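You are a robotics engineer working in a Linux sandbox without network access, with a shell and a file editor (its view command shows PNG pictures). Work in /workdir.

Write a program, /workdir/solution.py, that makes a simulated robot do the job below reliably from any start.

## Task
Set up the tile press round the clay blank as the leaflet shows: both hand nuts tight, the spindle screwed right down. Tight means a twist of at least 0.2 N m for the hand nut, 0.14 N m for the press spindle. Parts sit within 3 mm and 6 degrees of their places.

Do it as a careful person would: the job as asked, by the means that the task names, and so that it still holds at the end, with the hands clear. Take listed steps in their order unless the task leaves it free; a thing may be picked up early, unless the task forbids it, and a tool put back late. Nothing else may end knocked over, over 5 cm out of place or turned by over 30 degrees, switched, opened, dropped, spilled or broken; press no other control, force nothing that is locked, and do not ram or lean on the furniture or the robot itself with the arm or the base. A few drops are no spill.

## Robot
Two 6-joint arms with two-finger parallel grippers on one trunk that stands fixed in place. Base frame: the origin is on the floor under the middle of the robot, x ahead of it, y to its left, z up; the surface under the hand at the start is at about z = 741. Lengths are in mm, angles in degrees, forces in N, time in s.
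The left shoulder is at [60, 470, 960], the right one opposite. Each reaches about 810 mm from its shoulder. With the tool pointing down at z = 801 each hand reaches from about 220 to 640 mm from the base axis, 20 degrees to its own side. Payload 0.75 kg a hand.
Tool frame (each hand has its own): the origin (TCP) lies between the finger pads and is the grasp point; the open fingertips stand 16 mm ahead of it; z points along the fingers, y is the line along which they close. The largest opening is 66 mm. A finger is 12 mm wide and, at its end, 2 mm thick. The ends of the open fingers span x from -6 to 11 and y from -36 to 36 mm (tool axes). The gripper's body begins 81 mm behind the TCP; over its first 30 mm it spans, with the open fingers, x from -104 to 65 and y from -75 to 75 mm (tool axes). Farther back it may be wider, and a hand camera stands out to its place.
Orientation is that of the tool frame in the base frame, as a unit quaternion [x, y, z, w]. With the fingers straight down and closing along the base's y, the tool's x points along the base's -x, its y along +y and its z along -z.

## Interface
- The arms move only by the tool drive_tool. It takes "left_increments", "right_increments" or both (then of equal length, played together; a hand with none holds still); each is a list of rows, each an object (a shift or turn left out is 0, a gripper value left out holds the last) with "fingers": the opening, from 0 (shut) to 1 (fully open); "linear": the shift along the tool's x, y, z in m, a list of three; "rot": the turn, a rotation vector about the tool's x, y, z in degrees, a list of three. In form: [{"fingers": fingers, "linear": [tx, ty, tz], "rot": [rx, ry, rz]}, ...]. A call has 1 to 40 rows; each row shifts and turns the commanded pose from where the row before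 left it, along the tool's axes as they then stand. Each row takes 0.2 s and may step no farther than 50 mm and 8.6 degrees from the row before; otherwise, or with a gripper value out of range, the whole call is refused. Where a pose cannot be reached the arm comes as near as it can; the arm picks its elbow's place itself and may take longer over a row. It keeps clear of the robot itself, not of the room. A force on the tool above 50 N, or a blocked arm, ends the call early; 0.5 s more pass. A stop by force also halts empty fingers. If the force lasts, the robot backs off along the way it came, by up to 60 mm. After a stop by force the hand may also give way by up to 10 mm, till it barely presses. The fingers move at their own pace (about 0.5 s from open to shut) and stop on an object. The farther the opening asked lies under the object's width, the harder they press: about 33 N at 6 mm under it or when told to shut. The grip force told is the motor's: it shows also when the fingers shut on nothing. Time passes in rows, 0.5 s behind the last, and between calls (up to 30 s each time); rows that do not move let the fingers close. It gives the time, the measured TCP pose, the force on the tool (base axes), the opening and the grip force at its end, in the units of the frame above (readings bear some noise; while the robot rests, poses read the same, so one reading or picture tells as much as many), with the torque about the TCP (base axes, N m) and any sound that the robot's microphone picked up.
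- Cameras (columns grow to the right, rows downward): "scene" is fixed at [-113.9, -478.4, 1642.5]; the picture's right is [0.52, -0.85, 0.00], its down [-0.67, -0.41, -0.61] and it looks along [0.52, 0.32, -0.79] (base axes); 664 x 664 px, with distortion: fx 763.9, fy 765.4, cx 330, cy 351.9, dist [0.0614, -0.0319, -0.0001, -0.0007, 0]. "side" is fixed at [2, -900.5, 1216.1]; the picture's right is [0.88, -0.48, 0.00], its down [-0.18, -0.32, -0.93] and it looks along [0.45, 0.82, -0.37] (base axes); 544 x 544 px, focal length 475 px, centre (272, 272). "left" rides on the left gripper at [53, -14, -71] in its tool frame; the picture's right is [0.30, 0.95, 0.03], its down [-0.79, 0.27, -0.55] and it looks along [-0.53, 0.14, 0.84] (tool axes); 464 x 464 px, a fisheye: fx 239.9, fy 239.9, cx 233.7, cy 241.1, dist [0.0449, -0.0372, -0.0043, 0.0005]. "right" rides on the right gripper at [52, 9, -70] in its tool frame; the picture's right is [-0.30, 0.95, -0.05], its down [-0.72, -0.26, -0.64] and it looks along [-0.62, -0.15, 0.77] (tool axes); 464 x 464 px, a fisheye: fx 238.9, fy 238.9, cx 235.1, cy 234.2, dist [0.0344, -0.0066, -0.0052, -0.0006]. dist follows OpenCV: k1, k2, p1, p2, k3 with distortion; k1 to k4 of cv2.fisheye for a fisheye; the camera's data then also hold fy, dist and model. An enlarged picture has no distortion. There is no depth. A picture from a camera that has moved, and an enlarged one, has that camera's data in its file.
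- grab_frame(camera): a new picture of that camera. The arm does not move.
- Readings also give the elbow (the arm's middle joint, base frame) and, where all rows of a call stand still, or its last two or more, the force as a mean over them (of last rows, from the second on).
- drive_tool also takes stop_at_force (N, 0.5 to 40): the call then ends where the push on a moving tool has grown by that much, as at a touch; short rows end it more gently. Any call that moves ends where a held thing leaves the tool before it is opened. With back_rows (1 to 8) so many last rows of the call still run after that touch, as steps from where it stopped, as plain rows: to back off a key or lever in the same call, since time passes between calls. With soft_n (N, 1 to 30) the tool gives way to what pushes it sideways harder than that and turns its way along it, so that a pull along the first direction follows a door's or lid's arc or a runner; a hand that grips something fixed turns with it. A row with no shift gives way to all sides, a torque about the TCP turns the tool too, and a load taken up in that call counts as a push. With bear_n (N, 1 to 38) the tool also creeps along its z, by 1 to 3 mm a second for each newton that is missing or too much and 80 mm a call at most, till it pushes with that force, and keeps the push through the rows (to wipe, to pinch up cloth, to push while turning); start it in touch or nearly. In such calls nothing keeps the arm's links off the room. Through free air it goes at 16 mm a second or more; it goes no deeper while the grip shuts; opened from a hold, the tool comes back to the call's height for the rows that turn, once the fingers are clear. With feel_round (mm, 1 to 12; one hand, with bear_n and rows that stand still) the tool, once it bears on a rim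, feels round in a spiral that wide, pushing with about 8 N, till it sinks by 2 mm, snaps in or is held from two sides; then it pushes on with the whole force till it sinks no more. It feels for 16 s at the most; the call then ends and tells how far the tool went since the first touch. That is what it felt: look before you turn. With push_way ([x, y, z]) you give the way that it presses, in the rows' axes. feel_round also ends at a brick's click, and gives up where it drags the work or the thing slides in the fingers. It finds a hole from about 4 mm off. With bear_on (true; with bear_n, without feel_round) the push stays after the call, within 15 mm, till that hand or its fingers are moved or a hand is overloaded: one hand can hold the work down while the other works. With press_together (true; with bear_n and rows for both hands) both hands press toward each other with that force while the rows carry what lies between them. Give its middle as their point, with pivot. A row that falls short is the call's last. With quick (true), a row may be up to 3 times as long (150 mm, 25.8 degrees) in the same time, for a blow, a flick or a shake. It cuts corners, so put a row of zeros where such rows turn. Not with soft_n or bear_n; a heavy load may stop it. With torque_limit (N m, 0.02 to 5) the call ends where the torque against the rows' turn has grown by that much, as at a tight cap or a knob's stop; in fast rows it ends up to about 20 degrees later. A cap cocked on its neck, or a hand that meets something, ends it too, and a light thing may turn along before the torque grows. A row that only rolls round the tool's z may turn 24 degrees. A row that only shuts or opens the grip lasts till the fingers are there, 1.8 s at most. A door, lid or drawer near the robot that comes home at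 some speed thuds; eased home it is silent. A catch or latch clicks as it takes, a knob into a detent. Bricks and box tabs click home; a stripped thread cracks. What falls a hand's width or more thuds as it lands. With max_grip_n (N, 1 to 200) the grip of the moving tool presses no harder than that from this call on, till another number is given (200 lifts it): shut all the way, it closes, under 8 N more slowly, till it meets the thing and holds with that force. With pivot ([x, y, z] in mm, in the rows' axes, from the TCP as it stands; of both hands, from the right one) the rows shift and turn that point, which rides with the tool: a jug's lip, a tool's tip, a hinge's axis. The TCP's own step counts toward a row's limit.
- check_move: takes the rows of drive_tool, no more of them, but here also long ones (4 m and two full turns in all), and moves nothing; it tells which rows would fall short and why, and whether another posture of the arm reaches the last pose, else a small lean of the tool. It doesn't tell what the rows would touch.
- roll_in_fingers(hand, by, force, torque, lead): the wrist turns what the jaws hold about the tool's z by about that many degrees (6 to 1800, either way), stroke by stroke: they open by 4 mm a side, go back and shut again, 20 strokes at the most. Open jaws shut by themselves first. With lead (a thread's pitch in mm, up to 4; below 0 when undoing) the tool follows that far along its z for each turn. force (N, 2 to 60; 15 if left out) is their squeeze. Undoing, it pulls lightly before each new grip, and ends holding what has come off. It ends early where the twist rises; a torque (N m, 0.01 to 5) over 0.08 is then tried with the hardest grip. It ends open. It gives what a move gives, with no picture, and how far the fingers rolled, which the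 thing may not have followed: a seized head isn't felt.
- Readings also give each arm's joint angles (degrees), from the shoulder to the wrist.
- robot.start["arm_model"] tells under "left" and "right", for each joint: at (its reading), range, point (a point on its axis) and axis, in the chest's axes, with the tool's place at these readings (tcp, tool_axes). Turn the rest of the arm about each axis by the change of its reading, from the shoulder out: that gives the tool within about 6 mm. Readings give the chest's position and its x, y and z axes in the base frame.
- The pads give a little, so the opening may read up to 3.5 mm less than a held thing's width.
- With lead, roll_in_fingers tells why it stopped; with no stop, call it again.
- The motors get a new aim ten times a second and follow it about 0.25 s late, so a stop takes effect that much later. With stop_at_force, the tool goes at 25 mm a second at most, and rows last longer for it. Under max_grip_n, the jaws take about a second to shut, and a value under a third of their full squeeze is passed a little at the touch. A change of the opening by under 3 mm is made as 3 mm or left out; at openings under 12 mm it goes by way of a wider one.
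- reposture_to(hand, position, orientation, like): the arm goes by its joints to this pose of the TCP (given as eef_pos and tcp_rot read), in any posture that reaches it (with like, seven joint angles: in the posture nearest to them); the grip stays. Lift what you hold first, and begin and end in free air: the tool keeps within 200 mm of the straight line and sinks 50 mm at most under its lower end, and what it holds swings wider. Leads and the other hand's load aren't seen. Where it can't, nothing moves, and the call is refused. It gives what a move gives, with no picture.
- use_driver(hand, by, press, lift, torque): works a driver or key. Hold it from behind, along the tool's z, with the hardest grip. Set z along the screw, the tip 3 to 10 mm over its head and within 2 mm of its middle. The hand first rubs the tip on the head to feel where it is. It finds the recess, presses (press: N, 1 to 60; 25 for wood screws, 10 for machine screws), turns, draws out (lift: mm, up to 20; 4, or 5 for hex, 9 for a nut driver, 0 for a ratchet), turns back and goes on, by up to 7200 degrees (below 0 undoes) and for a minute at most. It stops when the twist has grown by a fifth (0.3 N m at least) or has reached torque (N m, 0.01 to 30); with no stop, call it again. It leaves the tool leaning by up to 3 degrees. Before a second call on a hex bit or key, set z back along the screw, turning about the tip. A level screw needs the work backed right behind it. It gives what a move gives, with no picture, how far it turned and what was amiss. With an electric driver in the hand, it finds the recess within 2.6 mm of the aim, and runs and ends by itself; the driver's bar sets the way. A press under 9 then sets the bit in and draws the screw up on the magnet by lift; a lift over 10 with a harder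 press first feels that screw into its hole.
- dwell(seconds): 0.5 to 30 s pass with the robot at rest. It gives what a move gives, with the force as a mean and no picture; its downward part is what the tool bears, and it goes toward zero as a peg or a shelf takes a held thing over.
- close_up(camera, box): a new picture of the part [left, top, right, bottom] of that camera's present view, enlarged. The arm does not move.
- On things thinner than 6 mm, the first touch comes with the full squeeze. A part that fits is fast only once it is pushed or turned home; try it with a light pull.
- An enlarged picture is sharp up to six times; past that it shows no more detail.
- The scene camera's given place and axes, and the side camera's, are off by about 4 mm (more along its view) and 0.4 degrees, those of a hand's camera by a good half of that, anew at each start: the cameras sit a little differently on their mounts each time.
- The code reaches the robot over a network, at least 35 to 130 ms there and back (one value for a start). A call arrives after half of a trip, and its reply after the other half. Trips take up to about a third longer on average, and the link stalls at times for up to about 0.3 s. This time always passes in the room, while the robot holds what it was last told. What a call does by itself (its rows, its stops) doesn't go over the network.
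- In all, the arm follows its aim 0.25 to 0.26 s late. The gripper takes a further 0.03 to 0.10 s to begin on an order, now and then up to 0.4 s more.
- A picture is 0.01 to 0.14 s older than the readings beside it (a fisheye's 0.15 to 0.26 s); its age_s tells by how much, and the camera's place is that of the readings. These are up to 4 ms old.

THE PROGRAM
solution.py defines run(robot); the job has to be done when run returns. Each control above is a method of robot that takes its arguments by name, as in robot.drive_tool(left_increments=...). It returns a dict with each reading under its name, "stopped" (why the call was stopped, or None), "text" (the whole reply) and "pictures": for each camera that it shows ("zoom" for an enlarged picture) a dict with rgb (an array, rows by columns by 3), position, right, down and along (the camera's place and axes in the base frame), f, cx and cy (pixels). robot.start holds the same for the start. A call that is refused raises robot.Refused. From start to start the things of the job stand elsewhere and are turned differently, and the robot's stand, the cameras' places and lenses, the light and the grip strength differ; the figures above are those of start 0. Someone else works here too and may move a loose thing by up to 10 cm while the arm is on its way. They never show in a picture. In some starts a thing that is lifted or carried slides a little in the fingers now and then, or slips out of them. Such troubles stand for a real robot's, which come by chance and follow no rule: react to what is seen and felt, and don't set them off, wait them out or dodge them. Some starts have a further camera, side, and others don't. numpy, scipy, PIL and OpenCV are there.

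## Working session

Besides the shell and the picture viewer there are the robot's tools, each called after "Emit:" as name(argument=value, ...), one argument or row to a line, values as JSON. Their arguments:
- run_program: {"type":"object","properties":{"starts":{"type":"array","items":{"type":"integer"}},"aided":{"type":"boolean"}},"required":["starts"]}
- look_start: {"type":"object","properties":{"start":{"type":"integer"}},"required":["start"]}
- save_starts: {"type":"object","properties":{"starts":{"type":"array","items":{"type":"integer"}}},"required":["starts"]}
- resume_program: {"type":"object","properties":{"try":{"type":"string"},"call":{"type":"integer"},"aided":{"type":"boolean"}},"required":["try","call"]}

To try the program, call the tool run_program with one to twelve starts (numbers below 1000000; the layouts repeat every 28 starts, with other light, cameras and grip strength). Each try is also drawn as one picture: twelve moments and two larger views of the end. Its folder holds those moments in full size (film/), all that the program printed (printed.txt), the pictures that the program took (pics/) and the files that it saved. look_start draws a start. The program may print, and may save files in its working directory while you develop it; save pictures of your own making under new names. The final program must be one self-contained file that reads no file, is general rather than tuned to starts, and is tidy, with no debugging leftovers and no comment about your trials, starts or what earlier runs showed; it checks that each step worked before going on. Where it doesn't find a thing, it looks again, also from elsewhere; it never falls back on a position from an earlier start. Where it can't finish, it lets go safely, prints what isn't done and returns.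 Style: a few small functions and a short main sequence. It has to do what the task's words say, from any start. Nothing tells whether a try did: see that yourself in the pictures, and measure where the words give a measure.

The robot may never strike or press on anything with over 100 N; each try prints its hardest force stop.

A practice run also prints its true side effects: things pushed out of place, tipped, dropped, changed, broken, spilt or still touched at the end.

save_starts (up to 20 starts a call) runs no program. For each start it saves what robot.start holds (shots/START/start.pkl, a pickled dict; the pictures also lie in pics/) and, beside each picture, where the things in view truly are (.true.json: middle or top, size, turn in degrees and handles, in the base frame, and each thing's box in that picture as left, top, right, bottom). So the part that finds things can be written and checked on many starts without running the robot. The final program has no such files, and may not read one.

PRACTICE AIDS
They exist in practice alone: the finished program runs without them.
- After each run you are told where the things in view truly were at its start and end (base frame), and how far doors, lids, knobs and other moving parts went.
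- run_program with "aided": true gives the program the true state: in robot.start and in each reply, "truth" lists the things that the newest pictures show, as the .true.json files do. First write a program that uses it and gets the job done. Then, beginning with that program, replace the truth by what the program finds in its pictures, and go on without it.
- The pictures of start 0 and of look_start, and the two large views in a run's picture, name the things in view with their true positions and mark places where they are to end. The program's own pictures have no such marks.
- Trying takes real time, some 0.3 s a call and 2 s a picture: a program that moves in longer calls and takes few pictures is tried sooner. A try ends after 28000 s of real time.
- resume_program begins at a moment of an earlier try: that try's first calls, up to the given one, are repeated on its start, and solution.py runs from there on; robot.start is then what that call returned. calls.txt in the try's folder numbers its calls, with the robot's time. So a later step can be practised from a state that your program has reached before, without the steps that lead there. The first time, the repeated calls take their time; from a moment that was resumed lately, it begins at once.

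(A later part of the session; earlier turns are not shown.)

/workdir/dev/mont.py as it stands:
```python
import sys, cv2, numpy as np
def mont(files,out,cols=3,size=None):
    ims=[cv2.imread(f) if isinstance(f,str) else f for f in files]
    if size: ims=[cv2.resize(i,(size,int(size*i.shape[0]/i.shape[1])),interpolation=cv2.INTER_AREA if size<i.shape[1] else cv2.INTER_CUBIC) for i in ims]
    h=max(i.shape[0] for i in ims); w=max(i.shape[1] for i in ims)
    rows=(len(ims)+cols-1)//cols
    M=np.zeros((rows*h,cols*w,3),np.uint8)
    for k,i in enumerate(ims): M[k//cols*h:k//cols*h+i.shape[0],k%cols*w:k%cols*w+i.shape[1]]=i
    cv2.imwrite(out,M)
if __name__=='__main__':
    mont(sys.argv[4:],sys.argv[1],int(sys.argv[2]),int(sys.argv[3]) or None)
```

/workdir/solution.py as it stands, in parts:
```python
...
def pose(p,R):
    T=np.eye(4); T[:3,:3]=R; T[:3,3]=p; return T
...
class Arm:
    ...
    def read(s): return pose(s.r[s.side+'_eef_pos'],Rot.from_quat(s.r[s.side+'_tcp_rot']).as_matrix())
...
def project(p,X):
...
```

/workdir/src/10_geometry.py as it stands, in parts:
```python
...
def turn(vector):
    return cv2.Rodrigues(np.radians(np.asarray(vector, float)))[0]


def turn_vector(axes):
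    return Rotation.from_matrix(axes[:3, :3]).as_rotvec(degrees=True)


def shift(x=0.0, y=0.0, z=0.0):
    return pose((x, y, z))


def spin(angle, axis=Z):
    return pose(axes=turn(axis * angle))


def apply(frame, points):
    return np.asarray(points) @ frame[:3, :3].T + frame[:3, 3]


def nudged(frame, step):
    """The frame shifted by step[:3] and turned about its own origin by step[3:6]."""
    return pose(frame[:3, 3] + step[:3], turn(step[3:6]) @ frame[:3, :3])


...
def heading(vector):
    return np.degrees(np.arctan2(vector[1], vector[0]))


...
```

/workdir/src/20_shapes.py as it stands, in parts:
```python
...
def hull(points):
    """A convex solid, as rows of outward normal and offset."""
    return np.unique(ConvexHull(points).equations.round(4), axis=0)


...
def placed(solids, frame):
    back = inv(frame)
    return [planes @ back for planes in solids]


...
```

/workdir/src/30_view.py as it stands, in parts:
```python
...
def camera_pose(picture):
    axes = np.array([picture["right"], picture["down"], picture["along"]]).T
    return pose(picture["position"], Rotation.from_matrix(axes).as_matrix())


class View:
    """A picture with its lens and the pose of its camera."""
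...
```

View /tmp/m1.png

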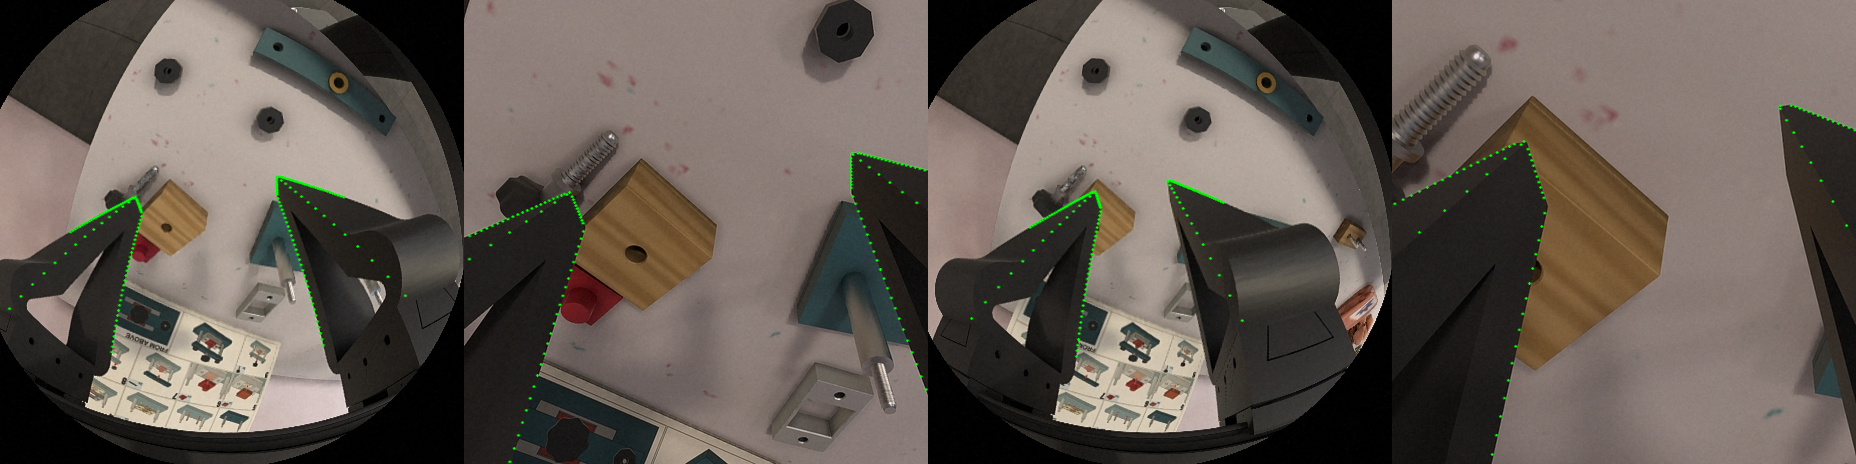

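```bash
cd /workdir
cat > src/40_arm.py <<'E'


# ---------------------------------------------------------------- arms

UPPER_ARM, FOREARM, HAND = np.array([59.55, 0, 300]), 300.0, 199.7
LOW_STOP = np.array([-175, -104, 24, -175, 8, -175]) + 2.0
HIGH_STOP = np.array([175, 70, 178, 175, 126, 175]) - 2.0
DOWN = spin(180, Y)
TIP = shift(4.4, 0, 16.3)
WIDE_OPEN = 66.0
FINGER = np.array([[x, y, z] for z, xs, ys in ((16.4, (-0.4, 9.2), (0, 1.8)), (-38, (-19.6, 19.6), (5.4, 22)))
                   for x in xs for y in ys])
FINGER_EDGES = [((-0.43, -0.16, 16.07), (-22.46, 5.91, -46.05)), ((-0.43, -0.16, 16.07), (9.23, 0, 16.67)),
                ((9.23, 0, 16.67), (23.57, 8.07, -58.96)), ((8.94, 1.78, 16.76), (15.84, 15.89, -16.5))]


def box(xs, ys, zs):
    return np.array([[x, y, z] for x in xs for y in ys for z in zs], float)


JAWS = {side: [hull(FINGER * [1, side, 1]), hull(box((-24, 25), (6 * side, 23 * side), (-38, -81)))] for side in (1, -1)}
PALM = [hull(np.r_[box((-19, 19), (-75, 75), (-81, -105)), box((-33, 33), (-75, 75), (-92, -100))]),
        hull(box((-35, 28), (-30, 30), (-100, -225))), hull(box((-108, -35), (-26, 26), (-96, -145)))]


def forward(joints):
    """The tool's pose and the elbow's place, from the shoulder."""
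    upper = turn(Z * joints[0]) @ turn(Y * joints[1])
    lower = upper @ turn(Y * joints[2])
    axes = lower @ turn(Z * joints[3]) @ turn(Y * joints[4]) @ turn(Z * joints[5])
    elbow = upper @ UPPER_ARM
    return pose(elbow + lower[:, 2] * FOREARM + axes[:, 2] * HAND, axes), elbow


def backward(frame):
    """The joint angles for a tool pose given from the shoulder, whatever their stops."""
    wrist, upper = frame[:3, 3] - frame[:3, 2] * HAND, norm(UPPER_ARM)
    span = min(norm(wrist), upper + FOREARM - 1e-3)
    crank = np.arctan2(UPPER_ARM[0], UPPER_ARM[2])
    lift = np.arccos(wrist[2] / norm(wrist)) - np.arccos((upper ** 2 + span ** 2 - FOREARM ** 2) / (2 * upper * span))
    bend = np.arccos((span ** 2 - upper ** 2 - FOREARM ** 2) / (2 * upper * FOREARM))
    axes = (turn(Z * heading(wrist)) @ turn(Y * np.degrees(lift + bend))).T @ frame[:3, :3]
    return np.degrees([np.arctan2(wrist[1], wrist[0]), lift - crank, bend + crank, np.arctan2(axes[1, 2], axes[0, 2]),
                       np.arccos(np.clip(axes[2, 2], -1, 1)), np.arctan2(axes[2, 1], -axes[2, 0])])


def between(start, goal, share):
    return nudged(start, gap(goal, start) * share)


def rows_between(start, goal):
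    """Rows of drive_tool that lead from one commanded pose to another."""
    step = gap(goal, start)
    count = int(max(norm(step[:3]) / 48, norm(step[3:]) / 8.4)) + 1
    frames = [between(start, goal, k / count) for k in range(count + 1)]
    moves = [inv(a) @ b for a, b in zip(frames, frames[1:])]
    return [{"linear": (move[:3, 3] / 1000).tolist(), "rot": turn_vector(move).tolist()} for move in moves]


class Trouble(Exception):
    """A step did not work."""


class Arm:
    """One arm. Poses are true ones: the readings, corrected by the calibration in trim and mount."""

    def __init__(self, robot, side):
        self.robot, self.side, self.reply = robot, side, robot.start
        self.sign = 1 if side == "left" else -1
        self.shoulder = np.add(robot.start["chest position"], robot.start["arm_model"][side]["point"][1])
        self.lens = robot.start["pictures"][side]
        self.aim = self.reading()
        self.mount = inv(self.aim) @ camera_pose(self.lens)
        self.trim = np.zeros(9)
        self.lag = np.array([[-0.2, -0.8, -0.7, -0.4, -0.3, -0.4], [0.2, 0.45, 0.35, 0.4, 0.3, 0.3]])

    def value(self, name):
        return np.array(self.reply[f"{self.side}_{name}"])

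    def reading(self):
        return pose(self.value("eef_pos"), Rotation.from_quat(self.value("tcp_rot")).as_matrix())

    def joints(self, read=None):
        return backward(pose(-self.shoulder) @ (self.reading() if read is None else read))

    def tool(self, joints=None):
        joints = self.joints() if joints is None else joints
        return pose(self.shoulder + self.trim[6:]) @ forward(joints + self.trim[:6])[0]

    def solve(self, frame, spare=0.0):
        """The joint readings at which the tool has this pose, or None."""
        joints = backward(pose(-self.shoulder - self.trim[6:]) @ frame) - self.trim[:6]
        return joints if np.all((joints > LOW_STOP + spare) & (joints < HIGH_STOP - spare)) else None

    def hand_solids(self, opening):
        camera = hull(apply(self.mount, box((-9, 9), (-9, 9), (-17, 1))))
        return [s for side in JAWS for s in placed(JAWS[side], shift(y=side * opening / 2))] + PALM + [camera]

    def send(self, rows, aim, **options):
        """Plays rows that end at the commanded pose aim. Tells whether they ran to their end."""
        for first in range(0, len(rows), 40):
            self.reply = self.robot.drive_tool(**{f"{self.side}_increments": rows[first:first + 40]}, **options)
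            if self.reply["stopped"]:
                self.aim = self.reading()
                return False
        self.aim = aim
        return True

    def follow(self, path, learn=True, **options):
        """Goes through a list of joint readings, commanding each joint ahead by the lag that its friction causes."""
        start, rows, aim = self.joints(), [], self.aim
        lag, way = start - self.joints(self.aim), np.zeros(6)
        moving = np.abs(np.array(path) - start).max(0) > 0.04
        for before, joints in zip([start] + path, path):
            way = np.sign(joints - before) * moving
            lag = np.where(way > 0, self.lag[0], np.where(way < 0, self.lag[1], lag))
            ahead = pose(self.shoulder) @ forward(joints - lag)[0]
            rows, aim = rows + rows_between(aim, ahead), ahead
        done = self.send(rows, aim, **options)
        if done and learn:
            lag = np.clip(self.joints() - self.joints(self.aim), -2.2, 2.2)
            self.lag = np.where([way > 0, way < 0], lag, self.lag)
        return done

    def reachable(self, frame):
        joints = self.solve(frame, -1.0)
        if joints is None:
            raise Trouble(f"the {self.side} arm cannot reach {frame[:3, 3].round()}")
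        return joints

    def line(self, goal, pace=20.0, **options):
        """A straight move at so many mm a row."""
        start = self.tool()
        count = int(max(norm(gap(goal, start)[:3]) / pace, norm(gap(goal, start)[3:]) / 6)) + 1
        path = [self.solve(between(start, goal, k / count), -1.0) for k in range(1, count)]
        return self.follow([joints for joints in path if joints is not None] + [self.reachable(goal)], **options)

    def swing(self, goal, pace=40.0):
        """A move by the joints, on which the tool keeps above the lower of its two ends."""
        start, end = self.joints(), self.reachable(goal)
        floor = min(self.tool()[2, 3], goal[2, 3])
        frames = [self.tool(joints) for joints in np.linspace(start, end, 13)]
        count = int(12 * max(max(norm(gap(b, a)[:3]) / pace, norm(gap(b, a)[3:]) / 7.5) for a, b in zip(frames, frames[1:])))
        path = []
        for joints in np.linspace(start, end, count + 2)[1:]:
            raised = self.solve(shift(z=max(0, floor - self.tool(joints)[2, 3])) @ self.tool(joints))
            path.append(joints if raised is None else raised)
        return self.follow(path)

    def settle(self, goal, tolerance=0.7):
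        """Takes up what friction left of a move through free air."""
        for _ in range(5):
            miss = gap(goal, self.tool())
            if norm(miss[:3]) < tolerance and norm(miss[3:]) < 0.6 * tolerance:
                return
            self.line(goal)

    def grip(self, opening, force=200):
        self.send([{"fingers": min(1.0, float(opening) / WIDE_OPEN)}], self.aim, max_grip_n=force)
        return float(self.value("opening"))

    def look(self, points=None):
        """A picture from the hand's camera: the whole of it, or the part round these points."""
        wide = View(self.lens, self.tool() @ self.mount)
        if points is None:
            picture = self.robot.grab_frame(camera=self.side)["pictures"][self.side]
        else:
            pixels = np.clip(wide.project(points), 0, wide.size)
            half = int(np.clip(np.ptp(pixels, axis=0).max() / 2 + 1, wide.size / 11, wide.size / 2))
            x, y = (int(c) for c in np.clip((pixels.min(0) + pixels.max(0)) / 2, half, wide.size - half))
            picture = self.robot.close_up(camera=self.side, box=[x - half, y - half, x + half, y + half])["pictures"]["zoom"]
        view = View(picture, wide.frame)
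        view.arm, view.joints, view.opening = self, self.joints(), float(self.value("opening"))
        return view

    def rest_pose(self):
        return self.tool(np.array([10.0 * self.sign, -30, 120, 0, 90, 0]))
E
cat > dev/build.sh <<'E'
#!/bin/bash
cd /workdir; cat src/*.py "$@" > solution.py; python3 -c "import ast;ast.parse(open('solution.py').read())"
E
chmod +x dev/build.sh
cat > dev/x_survey.py <<'E'

import pickle
SURVEY = [(330, 340, 1000, 0, 0, 0), (540, 380, 1010, 20, 0, -12), (530, 200, 990, -150, 0, 0), (560, 70, 1010, 0, -14, -22),
          (400, 60, 980, -90, 0, 0), (300, 60, 1000, 30, -15, 12), (400, 220, 960, 90, 5, -18)]
def survey_poses(arm):
    for x, y, z, yaw, roll, pitch in SURVEY:
        yield pose((x, y * arm.sign, z), turn((roll * arm.sign, pitch, 0))) @ spin(yaw * arm.sign) @ DOWN
def run(robot):
    np.set_printoptions(suppress=True,linewidth=200,precision=2); log=open('log.txt','w')
    arms=[Arm(robot,s) for s in ('left','right')]; out=[]
    for a in arms: a.swing(a.rest_pose())
    for a in arms:
        for k,T in enumerate(survey_poses(a)):
            a.swing(T); print('survey',gap(T,a.tool()),a.reply['stopped'],file=log)
            vs=[a.look()]
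            if k in(0,6): vs.append(a.look(apply(a.tool(),box((0,10),(-40,40),(-10,20)))))
            for v in vs: out.append(dict(side=a.side,joints=v.joints,opening=v.opening,pic=dict(rgb=v.rgb,f=v.focal[0],fy=v.focal[1],cx=v.centre[0],cy=v.centre[1],model=v.lens,dist=v.dist)))
        if robot.start['truth'][0]['centre'][0]==530:
            rng=np.random.default_rng(0)
            for T in (pose((400,100*a.sign,930))@DOWN,pose((350,300*a.sign,900))@DOWN):
                a.swing(T)
                for k in range(5):
                    for i in range(5):
                        a.line(T); print(k,i,gap(T,a.tool()),a.solve(T)-a.joints(),a.joints()-a.joints(a.aim),file=log)
                    T=pose(rng.normal(size=3)*2)@T
        a.swing(a.rest_pose())
    pickle.dump(dict(start=robot.start,views=out),open('survey.pkl','wb')); log.close()
E
dev/build.sh dev/x_survey.py; python3 - <<'E'
exec(open('/workdir/solution.py').read())
class R: start=pickle.load(open('/workdir/shots/0/start.pkl','rb'))
np.set_printoptions(suppress=True,precision=1)
for s in ('left','right'):
    a=Arm(R,s); print(a.joints(),R.start[s+'_joint angles'])
    for T in survey_poses(a): print(a.solve(T))
E
```

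```text
[-55.6  33.1  60.6  -0.   87.3 -55.3] [55.6, 33.1, 0.0, 60.6, 0.0, 87.2, 55.2]
[-25.7  -9.9 112.6   0.   77.3 -25.7]
[-11.6  17.8  76.4   2.5  74.1 -32. ]
[-29.9  42.3  38.5  -0.   99.2 120.1]
[-39.6  47.6  28.6   3.2  77.9 -39.6]
[-50.3  38.6  47.2  -0.   94.3  39.7]
[-51.9  19.8  76.6 -19.   79.6 -79.1]
[ -43.8    8.4  100.8   18.1   62.2 -141.1]
[18.5 10.9 84.6 -0.1 85.3 18.4] [18.6, 11.0, 0.0, 84.6, -0.1, 85.3, 18.4]
[ 25.7  -9.9 112.6  -0.   77.3  25.7]
[11.6 17.8 76.4 -2.5 74.1 32. ]
[  29.9   42.3   38.5    0.    99.2 -120.1]
[39.6 47.6 28.7 -3.2 77.8 39.6]
[ 50.3  38.5  47.2   0.   94.2 -39.7]
[51.9 19.8 76.6 19.  79.6 79.1]
[ 43.8   8.3 100.9 -18.1  62.2 141.1]
```

Emit:
run_program(
  starts=[0,2,3,7,8,12,13,15,21,22,24,27],
  aided=true,
)

```text
start 0: the program ran to its end; ended at 146 s after 140 calls; force stops 0; side effects: none; picture: runs/008_start0/film.png
truly, at the start (base frame, mm): press base middle [530.0, -102.0, 799.0], turned 172.0 degrees; guide pin middle [388.0, -100.0, 767.0], turned -105.0 degrees; guide pin middle [362.0, -126.0, 767.0], turned 76.0 degrees; flower die middle [413.0, 75.0, 747.0], turned 64.0 degrees; tile mould middle [474.0, 247.0, 750.0], turned 147.0 degrees; clay blank middle [409.0, -344.0, 746.0], turned 69.0 degrees; square punch middle [566.0, -225.0, 754.0], turned -171.0 degrees; press crossbar middle [409.0, -240.0, 750.0], turned -163.0 degrees; hand nut middle [277.0, -315.0, 748.0], turned 38.0 degrees; hand nut middle [303.0, 222.0, 748.0], turned 13.0 degrees; press spindle middle [655.0, -404.0, 756.0], turned -132.0 degrees; spindle holder middle [516.0, -387.0, 760.0], turned -62.0 degrees; pin holder middle [375.0, -113.0, 750.0], turned -134.0 degrees; folded orange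 t-shirt middle [407.0, 430.0, 770.0]; folded orange t-shirt middle [403.0, 422.0, 750.0]; leaflet middle [769.0, -45.0, 884.0], turned -96.0 degrees
truly, at the end (base frame, mm): press base middle [530.0, -102.0, 799.0], turned 172.0 degrees; guide pin middle [388.0, -100.0, 767.0], turned -105.0 degrees; guide pin middle [362.0, -126.0, 767.0], turned 76.0 degrees; flower die middle [413.0, 75.0, 747.0], turned 64.0 degrees; tile mould middle [474.0, 247.0, 750.0], turned 147.0 degrees; clay blank middle [409.0, -344.0, 746.0], turned 69.0 degrees; square punch middle [566.0, -225.0, 754.0], turned -171.0 degrees; press crossbar middle [409.0, -240.0, 750.0], turned -163.0 degrees; hand nut middle [277.0, -315.0, 748.0], turned 38.0 degrees; hand nut middle [303.0, 222.0, 748.0], turned 13.0 degrees; press spindle middle [655.0, -404.0, 756.0], turned -132.0 degrees; folded orange t-shirt middle [407.0, 430.0, 770.0]; folded orange t-shirt middle [403.0, 422.0, 750.0]; spindle holder middle [516.0, -387.0, 760.0], turned -62.0 degrees

start 2: the program ran to its end; ended at 63 s after 36 calls; force stops 0; side effects: none; picture: runs/008_start2/film.png
truly, at the start (base frame, mm): press base middle [516.0, 187.0, 809.0], turned -8.0 degrees; guide pin middle [341.0, 418.0, 775.0], turned -4.0 degrees; guide pin middle [359.0, 383.0, 775.0], turned 127.0 degrees; flower die middle [640.0, 383.0, 754.0], turned 45.0 degrees; tile mould middle [484.0, 373.0, 757.0], turned 30.0 degrees; clay blank middle [411.0, 478.0, 753.0], turned 66.0 degrees; square punch middle [429.0, -41.0, 761.0], turned 175.0 degrees; press crossbar middle [351.0, 141.0, 757.0], turned 101.0 degrees; hand nut middle [413.0, 23.0, 755.0], turned -125.0 degrees; hand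 nut middle [321.0, -67.0, 755.0], turned 172.0 degrees; press spindle middle [550.0, 27.0, 763.0], turned 158.0 degrees; spindle holder middle [542.0, -77.0, 767.0], turned -122.0 degrees; pin holder middle [350.0, 401.0, 757.0], turned -62.0 degrees; folded orange t-shirt middle [518.0, 708.0, 777.0]; folded orange t-shirt middle [519.0, 699.0, 757.0]
truly, at the end (base frame, mm): press base middle [516.0, 187.0, 809.0], turned -8.0 degrees; guide pin middle [341.0, 418.0, 775.0], turned -4.0 degrees; guide pin middle [359.0, 383.0, 775.0], turned 127.0 degrees; flower die middle [640.0, 383.0, 754.0], turned 45.0 degrees; tile mould middle [484.0, 373.0, 757.0], turned 30.0 degrees; clay blank middle [411.0, 478.0, 753.0], turned 66.0 degrees; square punch middle [429.0, -41.0, 761.0], turned 175.0 degrees; press crossbar middle [351.0, 141.0, 757.0], turned 101.0 degrees; hand nut middle [413.0, 23.0, 755.0], turned -125.0 degrees; hand nut middle [321.0, -67.0, 755.0], turned 172.0 degrees; press spindle middle [550.0, 27.0, 763.0], turned 158.0 degrees; pin holder middle [350.0, 401.0, 757.0], turned -62.0 degrees; folded orange t-shirt middle [518.0, 708.0, 777.0]; folded orange t-shirt middle [519.0, 699.0, 757.0]

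start 3: the program ran to its end; ended at 63 s after 36 calls; force stops 0; side effects: none; picture: runs/008_start3/film.png
truly, at the start (base frame, mm): press base middle [555.0, -120.0, 795.0], turned -96.0 degrees; guide pin middle [291.0, 84.0, 762.0], turned -90.0 degrees; guide pin middle [291.0, 46.0, 762.0], turned -90.0 degrees; flower die middle [529.0, 296.0, 742.0], turned 129.0 degrees; tile mould middle [525.0, 63.0, 745.0], turned 100.0 degrees; clay blank middle [443.0, 156.0, 741.0], turned 9.0 degrees; square punch middle [375.0, -147.0, 749.0], turned -99.0 degrees; press crossbar middle [345.0, -21.0, 744.0], turned 169.0 degrees; hand nut middle [373.0, -309.0, 743.0], turned -158.0 degrees; hand nut middle [292.0, -273.0, 743.0], turned 108.0 degrees; press spindle middle [459.0, -319.0, 751.0], turned -57.0 degrees; pin holder middle [291.0, 65.0, 745.0], turned -90.0 degrees; spindle holder middle [538.0, -291.0, 754.0], turned -134.0 degrees; leaflet middle [760.0, 68.0, 878.0], turned -84.0 degrees
truly, at the end (base frame, mm): press base middle [555.0, -120.0, 795.0], turned -96.0 degrees; guide pin middle [291.0, 84.0, 762.0], turned -90.0 degrees; guide pin middle [291.0, 46.0, 762.0], turned -90.0 degrees; flower die middle [529.0, 296.0, 742.0], turned 129.0 degrees; tile mould middle [525.0, 63.0, 745.0], turned 100.0 degrees; clay blank middle [443.0, 156.0, 741.0], turned 9.0 degrees; square punch middle [375.0, -147.0, 749.0], turned -99.0 degrees; press crossbar middle [345.0, -21.0, 744.0], turned 169.0 degrees; hand nut middle [373.0, -309.0, 743.0], turned -158.0 degrees; hand nut middle [292.0, -273.0, 743.0], turned 108.0 degrees; press spindle middle [459.0, -319.0, 751.0], turned -57.0 degrees; folded orange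 t-shirt middle [436.0, 509.0, 765.0]; folded orange t-shirt middle [428.0, 507.0, 745.0]

start 7: the program ran to its end; ended at 61 s after 36 calls; force stops 0; side effects: none; picture: runs/008_start7/film.png
truly, at the start (base frame, mm): press base middle [480.0, 13.0, 793.0], turned -88.0 degrees; guide pin middle [332.0, 142.0, 759.0], turned -80.0 degrees; guide pin middle [340.0, 103.0, 759.0], turned 2.0 degrees; flower die middle [604.0, 34.0, 738.0], turned 134.0 degrees; tile mould middle [481.0, 163.0, 741.0], turned -6.0 degrees; clay blank middle [387.0, 270.0, 737.0], turned 135.0 degrees; square punch middle [613.0, -77.0, 745.0], turned 92.0 degrees; press crossbar middle [352.0, -126.0, 741.0], turned 62.0 degrees; hand nut middle [452.0, -195.0, 739.0], turned 93.0 degrees; hand nut middle [332.0, -269.0, 739.0], turned 142.0 degrees; press spindle middle [499.0, -269.0, 747.0], turned -65.0 degrees; spindle holder middle [554.0, -256.0, 751.0], turned -57.0 degrees; pin holder middle [336.0, 122.0, 741.0], turned -79.0 degrees
truly, at the end (base frame, mm): press base middle [480.0, 13.0, 793.0], turned -88.0 degrees; guide pin middle [332.0, 142.0, 759.0], turned -80.0 degrees; guide pin middle [340.0, 103.0, 759.0], turned 2.0 degrees; flower die middle [604.0, 34.0, 738.0], turned 134.0 degrees; tile mould middle [481.0, 163.0, 741.0], turned -6.0 degrees; clay blank middle [387.0, 270.0, 737.0], turned 135.0 degrees; square punch middle [613.0, -77.0, 745.0], turned 92.0 degrees; press crossbar middle [352.0, -126.0, 741.0], turned 62.0 degrees; hand nut middle [452.0, -195.0, 739.0], turned 93.0 degrees; hand nut middle [332.0, -269.0, 739.0], turned 142.0 degrees; press spindle middle [499.0, -269.0, 747.0], turned -65.0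 degrees; folded orange t-shirt middle [435.0, 523.0, 761.0]; folded orange t-shirt middle [437.0, 515.0, 741.0]

start 8: the program ran to its end; ended at 61 s after 36 calls; force stops 0; side effects: none; picture: runs/008_start8/film.png
truly, at the start (base frame, mm): press base middle [580.0, 16.0, 795.0], turned -57.0 degrees; guide pin middle [324.0, 185.0, 764.0], turned -97.0 degrees; guide pin middle [348.0, 157.0, 764.0], turned 91.0 degrees; flower die middle [560.0, 212.0, 744.0], turned -56.0 degrees; tile mould middle [577.0, 312.0, 747.0], turned 169.0 degrees; clay blank middle [338.0, -171.0, 743.0], turned 106.0 degrees; square punch middle [413.0, -99.0, 751.0], turned -124.0 degrees; press crossbar middle [385.0, 25.0, 746.0], turned -165.0 degrees; hand nut middle [439.0, 218.0, 745.0], turned -29.0 degrees; hand nut middle [396.0, -182.0, 745.0], turned 16.0 degrees; press spindle middle [469.0, -222.0, 752.0], turned 118.0 degrees; pin holder middle [336.0, 171.0, 747.0], turned -50.0 degrees; spindle holder middle [582.0, -215.0, 756.0], turned -96.0 degrees
truly, at the end (base frame, mm): press base middle [580.0, 16.0, 795.0], turned -57.0 degrees; guide pin middle [324.0, 185.0, 764.0], turned -97.0 degrees; guide pin middle [348.0, 157.0, 764.0], turned 91.0 degrees; flower die middle [560.0, 212.0, 744.0], turned -56.0 degrees; tile mould middle [577.0, 312.0, 747.0], turned 169.0 degrees; clay blank middle [338.0, -171.0, 743.0], turned 106.0 degrees; square punch middle [413.0, -99.0, 751.0], turned -124.0 degrees; press crossbar middle [385.0, 25.0, 746.0], turned -165.0 degrees; hand nut middle [439.0, 218.0, 745.0], turned -29.0 degrees; hand nut middle [396.0, -182.0, 745.0], turned 16.0 degrees; press spindle middle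 [469.0, -222.0, 752.0], turned 118.0 degrees; folded orange t-shirt middle [421.0, 601.0, 767.0]; folded orange t-shirt middle [424.0, 593.0, 747.0]

start 12: the program ran to its end; ended at 61 s after 36 calls; force stops 0; side effects: none; picture: runs/008_start12/film.png
truly, at the start (base frame, mm): press base middle [509.0, -152.0, 803.0], turned -98.0 degrees; guide pin middle [427.0, 129.0, 771.0], turned 76.0 degrees; guide pin middle [446.0, 97.0, 771.0], turned 146.0 degrees; flower die middle [569.0, 37.0, 751.0], turned 97.0 degrees; tile mould middle [542.0, 252.0, 754.0], turned -26.0 degrees; clay blank middle [328.0, -385.0, 750.0], turned -25.0 degrees; square punch middle [421.0, -348.0, 758.0], turned -171.0 degrees; press crossbar middle [360.0, -145.0, 754.0], turned -97.0 degrees; hand nut middle [368.0, -284.0, 752.0], turned -108.0 degrees; hand nut middle [394.0, 261.0, 752.0], turned -168.0 degrees; press spindle middle [707.0, -325.0, 760.0], turned -74.0 degrees; pin holder middle [436.0, 113.0, 754.0], turned -60.0 degrees; spindle holder middle [579.0, -348.0, 763.0], turned -147.0 degrees
truly, at the end (base frame, mm): press base middle [509.0, -152.0, 803.0], turned -98.0 degrees; guide pin middle [427.0, 129.0, 771.0], turned 76.0 degrees; guide pin middle [446.0, 97.0, 771.0], turned 146.0 degrees; flower die middle [569.0, 37.0, 751.0], turned 97.0 degrees; tile mould middle [542.0, 252.0, 754.0], turned -26.0 degrees; clay blank middle [328.0, -385.0, 750.0], turned -25.0 degrees; square punch middle [421.0, -348.0, 758.0], turned -171.0 degrees; press crossbar middle [360.0, -145.0, 754.0], turned -97.0 degrees; hand nut middle [368.0, -284.0, 752.0], turned -108.0 degrees; hand nut middle [394.0, 261.0, 752.0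], turned -168.0 degrees; press spindle middle [707.0, -325.0, 760.0], turned -74.0 degrees; folded orange t-shirt middle [519.0, 493.0, 774.0]; folded orange t-shirt middle [514.0, 486.0, 754.0]

start 13: the program ran to its end; ended at 63 s after 36 calls; force stops 0; side effects: none; picture: runs/008_start13/film.png
truly, at the start (base frame, mm): press base middle [565.0, -1.0, 791.0], turned 37.0 degrees; guide pin middle [379.0, 175.0, 757.0], turned 62.0 degrees; guide pin middle [375.0, 137.0, 757.0], turned 70.0 degrees; flower die middle [527.0, 120.0, 736.0], turned 76.0 degrees; tile mould middle [574.0, 243.0, 740.0], turned -127.0 degrees; clay blank middle [525.0, -271.0, 736.0], turned -32.0 degrees; square punch middle [376.0, -273.0, 744.0], turned -43.0 degrees; press crossbar middle [385.0, -17.0, 739.0], turned -82.0 degrees; hand nut middle [419.0, 257.0, 738.0], turned -71.0 degrees; hand nut middle [443.0, -227.0, 738.0], turned -45.0 degrees; press spindle middle [706.0, -183.0, 746.0], turned 92.0 degrees; pin holder middle [377.0, 156.0, 740.0], turned -96.0 degrees
truly, at the end (base frame, mm): press base middle [565.0, -1.0, 791.0], turned 37.0 degrees; guide pin middle [379.0, 175.0, 757.0], turned 62.0 degrees; guide pin middle [375.0, 137.0, 757.0], turned 70.0 degrees; flower die middle [527.0, 120.0, 736.0], turned 76.0 degrees; tile mould middle [574.0, 243.0, 740.0], turned -127.0 degrees; clay blank middle [525.0, -271.0, 736.0], turned -32.0 degrees; square punch middle [376.0, -273.0, 744.0], turned -43.0 degrees; press crossbar middle [385.0, -17.0, 739.0], turned -82.0 degrees; hand nut middle [419.0, 257.0, 738.0], turned -71.0 degrees; hand nut middle [443.0, -227.0, 738.0], turned -45.0 degrees; press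 spindle middle [706.0, -183.0, 746.0], turned 92.0 degrees; folded orange t-shirt middle [422.0, 478.0, 760.0]; folded orange t-shirt middle [419.0, 470.0, 740.0]

start 15: the program ran to its end; ended at 63 s after 36 calls; force stops 0; side effects: none; picture: runs/008_start15/film.png
truly, at the start (base frame, mm): press base middle [575.0, -120.0, 804.0], turned 108.0 degrees; guide pin middle [404.0, -12.0, 771.0], turned 143.0 degrees; guide pin middle [376.0, -39.0, 771.0], turned 166.0 degrees; flower die middle [413.0, -156.0, 750.0], turned 121.0 degrees; tile mould middle [528.0, 103.0, 753.0], turned 104.0 degrees; clay blank middle [415.0, 152.0, 749.0], turned 37.0 degrees; square punch middle [302.0, -317.0, 757.0], turned 62.0 degrees; press crossbar middle [304.0, 7.0, 753.0], turned 86.0 degrees; hand nut middle [388.0, -281.0, 751.0], turned -173.0 degrees; hand nut middle [320.0, -184.0, 751.0], turned -124.0 degrees; press spindle middle [657.0, -381.0, 759.0], turned -141.0 degrees; pin holder middle [390.0, -26.0, 753.0], turned -135.0 degrees; spindle holder middle [601.0, -339.0, 778.0], turned -120.0 degrees
truly, at the end (base frame, mm): press base middle [575.0, -120.0, 804.0], turned 108.0 degrees; guide pin middle [404.0, -12.0, 771.0], turned 143.0 degrees; guide pin middle [376.0, -39.0, 771.0], turned 166.0 degrees; flower die middle [413.0, -156.0, 750.0], turned 121.0 degrees; tile mould middle [528.0, 103.0, 753.0], turned 104.0 degrees; clay blank middle [415.0, 152.0, 749.0], turned 37.0 degrees; square punch middle [302.0, -317.0, 757.0], turned 62.0 degrees; press crossbar middle [304.0, 7.0, 753.0], turned 86.0 degrees; hand nut middle [388.0, -281.0, 751.0], turned -173.0 degrees; hand nut middle [320.0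, -184.0, 751.0], turned -124.0 degrees; press spindle middle [657.0, -381.0, 759.0], turned -141.0 degrees; folded orange t-shirt middle [491.0, 414.0, 773.0]; folded orange t-shirt middle [483.0, 411.0, 753.0]

start 21: the program ran to its end; ended at 60 s after 36 calls; force stops 0; side effects: none; picture: runs/008_start21/film.png
truly, at the start (base frame, mm): press base middle [479.0, -19.0, 792.0], turned -76.0 degrees; guide pin middle [415.0, 211.0, 759.0], turned 47.0 degrees; guide pin middle [416.0, 173.0, 759.0], turned 45.0 degrees; flower die middle [578.0, 136.0, 739.0], turned 139.0 degrees; tile mould middle [564.0, 377.0, 743.0], turned -6.0 degrees; clay blank middle [568.0, -141.0, 739.0], turned 23.0 degrees; square punch middle [395.0, -127.0, 746.0], turned 152.0 degrees; press crossbar middle [321.0, -84.0, 742.0], turned 92.0 degrees; hand nut middle [319.0, 290.0, 741.0], turned -135.0 degrees; hand nut middle [387.0, -270.0, 741.0], turned -107.0 degrees; press spindle middle [629.0, -24.0, 748.0], turned 48.0 degrees; pin holder middle [416.0, 192.0, 743.0], turned -89.0 degrees; folded orange t-shirt middle [409.0, 578.0, 763.0]
truly, at the end (base frame, mm): press base middle [479.0, -19.0, 792.0], turned -76.0 degrees; guide pin middle [415.0, 211.0, 759.0], turned 47.0 degrees; guide pin middle [416.0, 173.0, 759.0], turned 45.0 degrees; flower die middle [578.0, 136.0, 739.0], turned 139.0 degrees; tile mould middle [564.0, 377.0, 743.0], turned -6.0 degrees; clay blank middle [568.0, -141.0, 739.0], turned 23.0 degrees; square punch middle [395.0, -127.0, 746.0], turned 152.0 degrees; press crossbar middle [321.0, -84.0, 742.0], turned 92.0 degrees; hand nut middle [319.0, 290.0, 741.0], turned -135.0 degrees;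 hand nut middle [387.0, -270.0, 741.0], turned -107.0 degrees; press spindle middle [629.0, -24.0, 748.0], turned 48.0 degrees; folded orange t-shirt middle [409.0, 578.0, 763.0]; folded orange t-shirt middle [408.0, 569.0, 743.0]

start 22: the program ran to its end; ended at 62 s after 36 calls; force stops 0; side effects: none; picture: runs/008_start22/film.png
truly, at the start (base frame, mm): press base middle [456.0, 226.0, 793.0], turned -173.0 degrees; guide pin middle [293.0, 312.0, 761.0], turned 85.0 degrees; guide pin middle [302.0, 276.0, 761.0], turned 60.0 degrees; flower die middle [455.0, 369.0, 741.0], turned -138.0 degrees; tile mould middle [648.0, 171.0, 744.0], turned 94.0 degrees; clay blank middle [314.0, 502.0, 740.0], turned 67.0 degrees; square punch middle [433.0, -83.0, 748.0], turned 10.0 degrees; press crossbar middle [282.0, -14.0, 743.0], turned 91.0 degrees; hand nut middle [301.0, 196.0, 742.0], turned 74.0 degrees; hand nut middle [341.0, 80.0, 742.0], turned -37.0 degrees; press spindle middle [476.0, 58.0, 749.0], turned -93.0 degrees; spindle holder middle [554.0, -57.0, 753.0], turned -88.0 degrees; pin holder middle [298.0, 294.0, 744.0], turned -76.0 degrees; folded orange t-shirt middle [458.0, 707.0, 764.0]; folded orange t-shirt middle [458.0, 698.0, 744.0]
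truly, at the end (base frame, mm): press base middle [456.0, 226.0, 793.0], turned -173.0 degrees; guide pin middle [293.0, 312.0, 761.0], turned 85.0 degrees; guide pin middle [302.0, 276.0, 761.0], turned 60.0 degrees; flower die middle [455.0, 369.0, 741.0], turned -138.0 degrees; tile mould middle [648.0, 171.0, 744.0], turned 94.0 degrees; clay blank middle [314.0, 502.0, 740.0], turned 67.0 degrees; square punch middle [433.0, -83.0, 748.0], turned 10.0 degrees; press crossbar middle [282.0, -14.0, 743.0], turned 91.0 degrees; hand nut middle [301.0, 196.0, 742.0], turned 74.0 degrees; hand nut middle [341.0, 80.0, 742.0], turned -37.0 degrees; press spindle middle [476.0, 58.0, 749.0], turned -93.0 degrees; pin holder middle [298.0, 294.0, 744.0], turned -76.0 degrees; folded orange t-shirt middle [458.0, 707.0, 764.0]; folded orange t-shirt middle [458.0, 698.0, 744.0]

start 24: the program ran to its end; ended at 60 s after 36 calls; force stops 0; side effects: none; picture: runs/008_start24/film.png
truly, at the start (base frame, mm): press base middle [457.0, -77.0, 800.0], turned -85.0 degrees; guide pin middle [424.0, 122.0, 766.0], turned -99.0 degrees; guide pin middle [418.0, 83.0, 766.0], turned -99.0 degrees; flower die middle [600.0, -130.0, 745.0], turned -151.0 degrees; tile mould middle [621.0, 159.0, 748.0], turned -1.0 degrees; clay blank middle [347.0, -384.0, 744.0], turned 135.0 degrees; square punch middle [426.0, -260.0, 752.0], turned -169.0 degrees; press crossbar middle [321.0, -98.0, 748.0], turned -111.0 degrees; hand nut middle [258.0, -371.0, 747.0], turned 175.0 degrees; hand nut middle [426.0, 224.0, 747.0], turned 103.0 degrees; press spindle middle [613.0, -361.0, 754.0], turned 85.0 degrees; pin holder middle [421.0, 103.0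, 748.0], turned -99.0 degrees; spindle holder middle [515.0, -338.0, 758.0], turned -70.0 degrees
truly, at the end (base frame, mm): press base middle [457.0, -77.0, 800.0], turned -85.0 degrees; guide pin middle [424.0, 122.0, 766.0], turned -99.0 degrees; guide pin middle [418.0, 83.0, 766.0], turned -99.0 degrees; flower die middle [600.0, -130.0, 745.0], turned -151.0 degrees; tile mould middle [621.0, 159.0, 748.0], turned -1.0 degrees; clay blank middle [347.0, -384.0, 744.0], turned 135.0 degrees; square punch middle [426.0, -260.0, 752.0], turned -169.0 degrees; press crossbar middle [321.0, -98.0, 748.0], turned -111.0 degrees; hand nut middle [258.0, -371.0, 747.0], turned 175.0 degrees; hand nut middle [426.0, 224.0, 747.0], turned 103.0 degrees; press spindle middle [613.0, -361.0, 754.0], turned 85.0 degrees; folded orange t-shirt middle [451.0, 419.0, 768.0]; folded orange t-shirt middle [445.0, 413.0, 748.0]; spindle holder middle [515.0, -338.0, 758.0], turned -70.0 degrees

start 27: the program ran to its end; ended at 61 s after 36 calls; force stops 0; side effects: none; picture: runs/008_start27/film.png
truly, at the start (base frame, mm): press base middle [485.0, 206.0, 809.0], turned 67.0 degrees; guide pin middle [324.0, 218.0, 776.0], turned -112.0 degrees; guide pin middle [339.0, 182.0, 776.0], turned -175.0 degrees; flower die middle [581.0, 447.0, 755.0], turned -57.0 degrees; tile mould middle [618.0, 213.0, 758.0], turned -119.0 degrees; clay blank middle [439.0, 379.0, 754.0], turned 167.0 degrees; square punch middle [612.0, 77.0, 762.0], turned -36.0 degrees; press crossbar middle [407.0, -12.0, 758.0], turned -89.0 degrees; hand nut middle [310.0, -55.0, 756.0], turned -7.0 degrees; hand nut middle [444.0, -142.0, 756.0], turned -85.0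 degrees; press spindle middle [544.0, -178.0, 764.0], turned -54.0 degrees; spindle holder middle [554.0, -97.0, 782.0], turned -145.0 degrees; pin holder middle [331.0, 200.0, 758.0], turned -67.0 degrees; folded orange t-shirt middle [443.0, 731.0, 778.0]
truly, at the end (base frame, mm): press base middle [485.0, 206.0, 809.0], turned 67.0 degrees; guide pin middle [324.0, 218.0, 776.0], turned -112.0 degrees; guide pin middle [339.0, 182.0, 776.0], turned -175.0 degrees; flower die middle [581.0, 447.0, 755.0], turned -57.0 degrees; tile mould middle [618.0, 213.0, 758.0], turned -119.0 degrees; clay blank middle [439.0, 379.0, 754.0], turned 167.0 degrees; square punch middle [612.0, 77.0, 762.0], turned -36.0 degrees; press crossbar middle [407.0, -12.0, 758.0], turned -89.0 degrees; hand nut middle [310.0, -55.0, 756.0], turned -7.0 degrees; hand nut middle [444.0, -142.0, 756.0], turned -85.0 degrees; press spindle middle [544.0, -178.0, 764.0], turned -54.0 degrees; folded orange t-shirt middle [443.0, 731.0, 778.0]; folded orange t-shirt middle [443.0, 723.0, 758.0]; pin holder middle [331.0, 200.0, 758.0], turned -67.0 degrees
```

```bash
cd /workdir; d=$(ls -d runs/*_start0 | tail -1); head -42 $d/log.txt | sed 's/  */ /g'
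```

```text
survey [ 2.7 -0.8 3.5 0.34 -0.46 -0.11] None
survey [-0.5 9.1 3.4 -0.1 -0.58 0.67] None
survey [ 3.1 3.6 -1.8 0.84 -0.49 -0.74] None
survey [-0.4 -0.1 -1.6 0.05 0.59 0.29] None
survey [-1.5 -0.9 7.1 -0.81 -0. -0.08] None
survey [-0.1 1.2 -3.3 -0.03 0.33 0.37] None
survey [-0.6 -2.7 -0.2 0.25 0.15 -0.28] None
0 0 [-1.6 -0.6 1.1 -0.46 0.11 0.11] [-0.02 -0.38 0.44 -0.4 -0.31 -0.07] [ 0.37 -0.69 -0.19 -0.29 -0.29 0.47]
0 1 [ 1.3 0.3 2.2 -0.23 -0.46 0. ] [ 0.06 -0.31 0.1 0.19 -0.27 0.03] [ 0.31 0.86 -0.29 -0.1 -0.14 0.45]
0 2 [ 1.7 -0.2 2.5 -0.34 -0.46 0. ] [ 0.09 -0.25 -0.07 0.11 -0.25 0.07] [ 0.2 1.11 -0.23 -0.4 0.11 0.38]
0 3 [-2.1 2.7 -3.2 0.34 0.46 0.34] [ 0.07 -0.19 0.95 -0.11 -0.19 -0.25] [ 0.13 1.3 0.26 -0.29 0.3 0.23]
0 4 [-0.9 1.5 -2.8 0.46 0.46 0.23] [ 0.05 0.23 0.15 -0.03 0.27 -0.17] [ 0.08 1.07 -0.38 -0.08 0.04 0.62]
1 0 [ 1.05 -0.96 1.48 -0.23 -0.23 -0.11] [ 0.01 0. -0.3 0.01 -0.03 0.12] [ 0.07 -0.69 0.56 -0.09 -0.57 0.5 ]
1 1 [ 0.55 -1.06 2.38 -0.34 -0.34 -0.11] [-0.04 -0.21 -0.1 0.02 -0.17 0.07] [ 0.11 -0.48 0.66 -0.11 -0.4 0.17]
1 2 [1.05 2.34 0.48 0.11 0.11 0.23] [ 0.27 -0.12 0.11 -0.01 0.17 0.04] [ 0.1 1.19 0.55 -0.1 -0.14 0.12]
1 3 [ 2.25 0.84 0.48 -0.11 -0.11 0.23] [ 0.25 0.05 -0.19 0.01 -0.03 0.02] [-0.18 1.13 -0.19 -0.11 -0.54 0.1 ]
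1 4 [ 0.15 -1.46 1.78 -0.23 -0.23 -0.11] [-0.11 -0.06 -0.24 0.01 -0.02 0.01] [-0.08 -0.63 0.79 -0.12 -0.52 0.1 ]
2 0 [-0.54 -1.54 0.6 -0.23 -0.11 -0.11] [-0.14 -0.04 -0.04 -0.07 -0.16 -0.01] [ 0.24 -0.59 0.84 -0.05 -0.38 0.51]
2 1 [-1.24 0.16 -1.2 0.23 0.23 -0.11] [-0.09 0.08 0.09 -0.01 0.15 0.03] [ 0.32 1.05 0.75 -0.06 -0.29 0.48]
2 2 [ 2.36 -0.14 1.5 -0.23 -0.23 -0.11] [ 0.18 0.06 -0.4 0.02 0.01 0.29] [ 0.14 -0.65 0.21 -0.08 -0.4 0.18]
2 3 [ 1.76 -2.04 1.7 -0.46 -0.46 -0. ] [-0.02 0.03 -0.38 0.03 -0.3 -0.02] [-0.06 -0.68 1.13 -0.11 -0.1 0.13]
2 4 [ 0.46 -0.54 -0.5 -0. -0.11 -0. ] [-0.04 0.12 -0.1 0.09 -0.09 -0.05] [-0.02 -0.8 1.23 -0.19 -0.19 0.18]
3 0 [ 0.27 -0.14 -2.5 0.11 -0.11 -0.11] [-0.05 0.16 0.2 0.16 -0.36 0.03] [-0.01 -0.85 1.02 -0.46 0.17 0.09]
3 1 [-0.73 -0.44 0.9 0. 0.34 0.23] [ 0. 0.11 -0.35 -0.26 0.48 -0.18] [ 0.14 -0.95 0.56 -0.2 -0.32 0.27]
3 2 [-0.83 -0.34 1.1 0.11 0.34 -0.23] [-0.03 0.13 -0.43 -0.18 0.62 0.24] [ 0.16 -1.08 1.46 0.12 -1.02 0.27]
3 3 [ 0.57 -0.04 0.9 -0.11 -0.46 -0.34] [-0.06 -0.25 0.25 0.26 -0.4 0.24] [ 0.22 -0.83 1.21 -0.15 -0.62 -0.15]
3 4 [ 0.07 0.26 -2.9 0.34 0.34 0.23] [ 0.03 0.45 -0.21 -0.02 0.24 -0.19] [ 0.1 0.6 0.77 -0.18 -0.56 0.05]
4 0 [-0.36 -0.19 -2.42 0.11 0.23 -0.23] [-0.01 0.25 0.04 -0.09 -0.05 0.24] [ 0.11 -1.09 0.74 -0.09 -0.57 0.04]
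4 1 [-0.16 -0.69 0.08 -0.23 0. -0.11] [-0.01 -0.05 0.06 -0.16 -0.19 0.14] [ 0.12 -1.04 0.68 0.01 -0.37 -0.09]
4 2 [ 0.84 -0.49 -0.42 -0.23 -0.23 0.23] [ 0.03 -0.03 0.13 0.01 -0.42 -0.2 ] [ 0.09 0.63 0.61 -0. 0.05 0.11]
4 3 [-0.36 0.91 -1.42 0.34 0.34 0.11] [ 0.05 0.23 -0.11 -0.02 0.37 -0.06] [ 0.04 0.4 0.72 0.02 -0.32 0.1 ]
4 4 [ 0.74 0.11 -0.42 0.11 -0.11 0.23] [ 0.01 0.11 -0.11 0.16 0. -0.25] [-0.01 -1.16 1.32 -0.15 -0.58 0.35]
0 0 [ 0.3 0.2 -0.5 0.34 0.23 -0.11] [-0.05 0.29 -0.27 0.21 0.35 -0.05] [ 0.06 0.33 -0.2 -0.63 -0.26 0.19]
0 1 [-2.7 1.2 0.4 0.11 0.11 -0.11] [-0.08 -0.44 0.49 0.05 0.11 0.01] [ 0.19 -0.72 0.84 -0.68 -0.69 0.34]
0 2 [ 0.5 -0.4 -0. 0. -0.11 -0. ] [-0.05 0.05 -0.06 0.07 -0.08 -0.09] [ 0.24 0.58 -0.14 -0.75 -0.6 0.43]
0 3 [ 0.3 -0.3 -0.4 0. -0. 0.34] [-0.02 0.11 -0.05 0. -0.06 -0.36] [ 0.26 -0.83 0.89 -0.75 -0.2 0.7 ]
0 4 [-0.6 0.4 -0.2 -0. -0. 0.11] [ 0.01 -0.1 0.18 0. -0.08 -0.11] [ 0.25 -0.73 0.71 -0.75 -0.13 0.81]
1 0 [ 0.64 -0.69 -0.33 0.11 0.23 -0.23] [-0.03 0.33 -0.36 -0.02 0.28 0.21] [ 0.3 0.24 0.22 -0.73 -0.41 0.61]
1 1 [ 1.84 -0.29 0.57 -0.11 0.11 0.34] [ 0.21 0.25 -0.46 -0.18 0.24 -0.04] [ 0.08 -0.98 1.17 -0.54 -0.85 0.17]
1 2 [ 0.04 1.21 0.57 0.23 -0.23 0.23] [-0.01 -0.2 0.14 0.37 -0.02 -0.43] [ 0.01 -0.78 1.03 -0.37 -0.83 0.6 ]
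1 3 [ 0.04 -1.09 0.17 -0.11 -0.46 -0.11] [-0.24 -0.18 0.2 0.16 -0.47 -0.2 ] [ 0.25 0.43 0.02 -0.91 -0.36 0.81]
1 4 [ 0.94 -1.49 0.67 -0.23 -0.11 -0.23] [-0.05 0.07 -0.24 -0.16 -0.05 0.26] [ 0.35 0.36 0.26 -0.74 -0.37 0.55]
```

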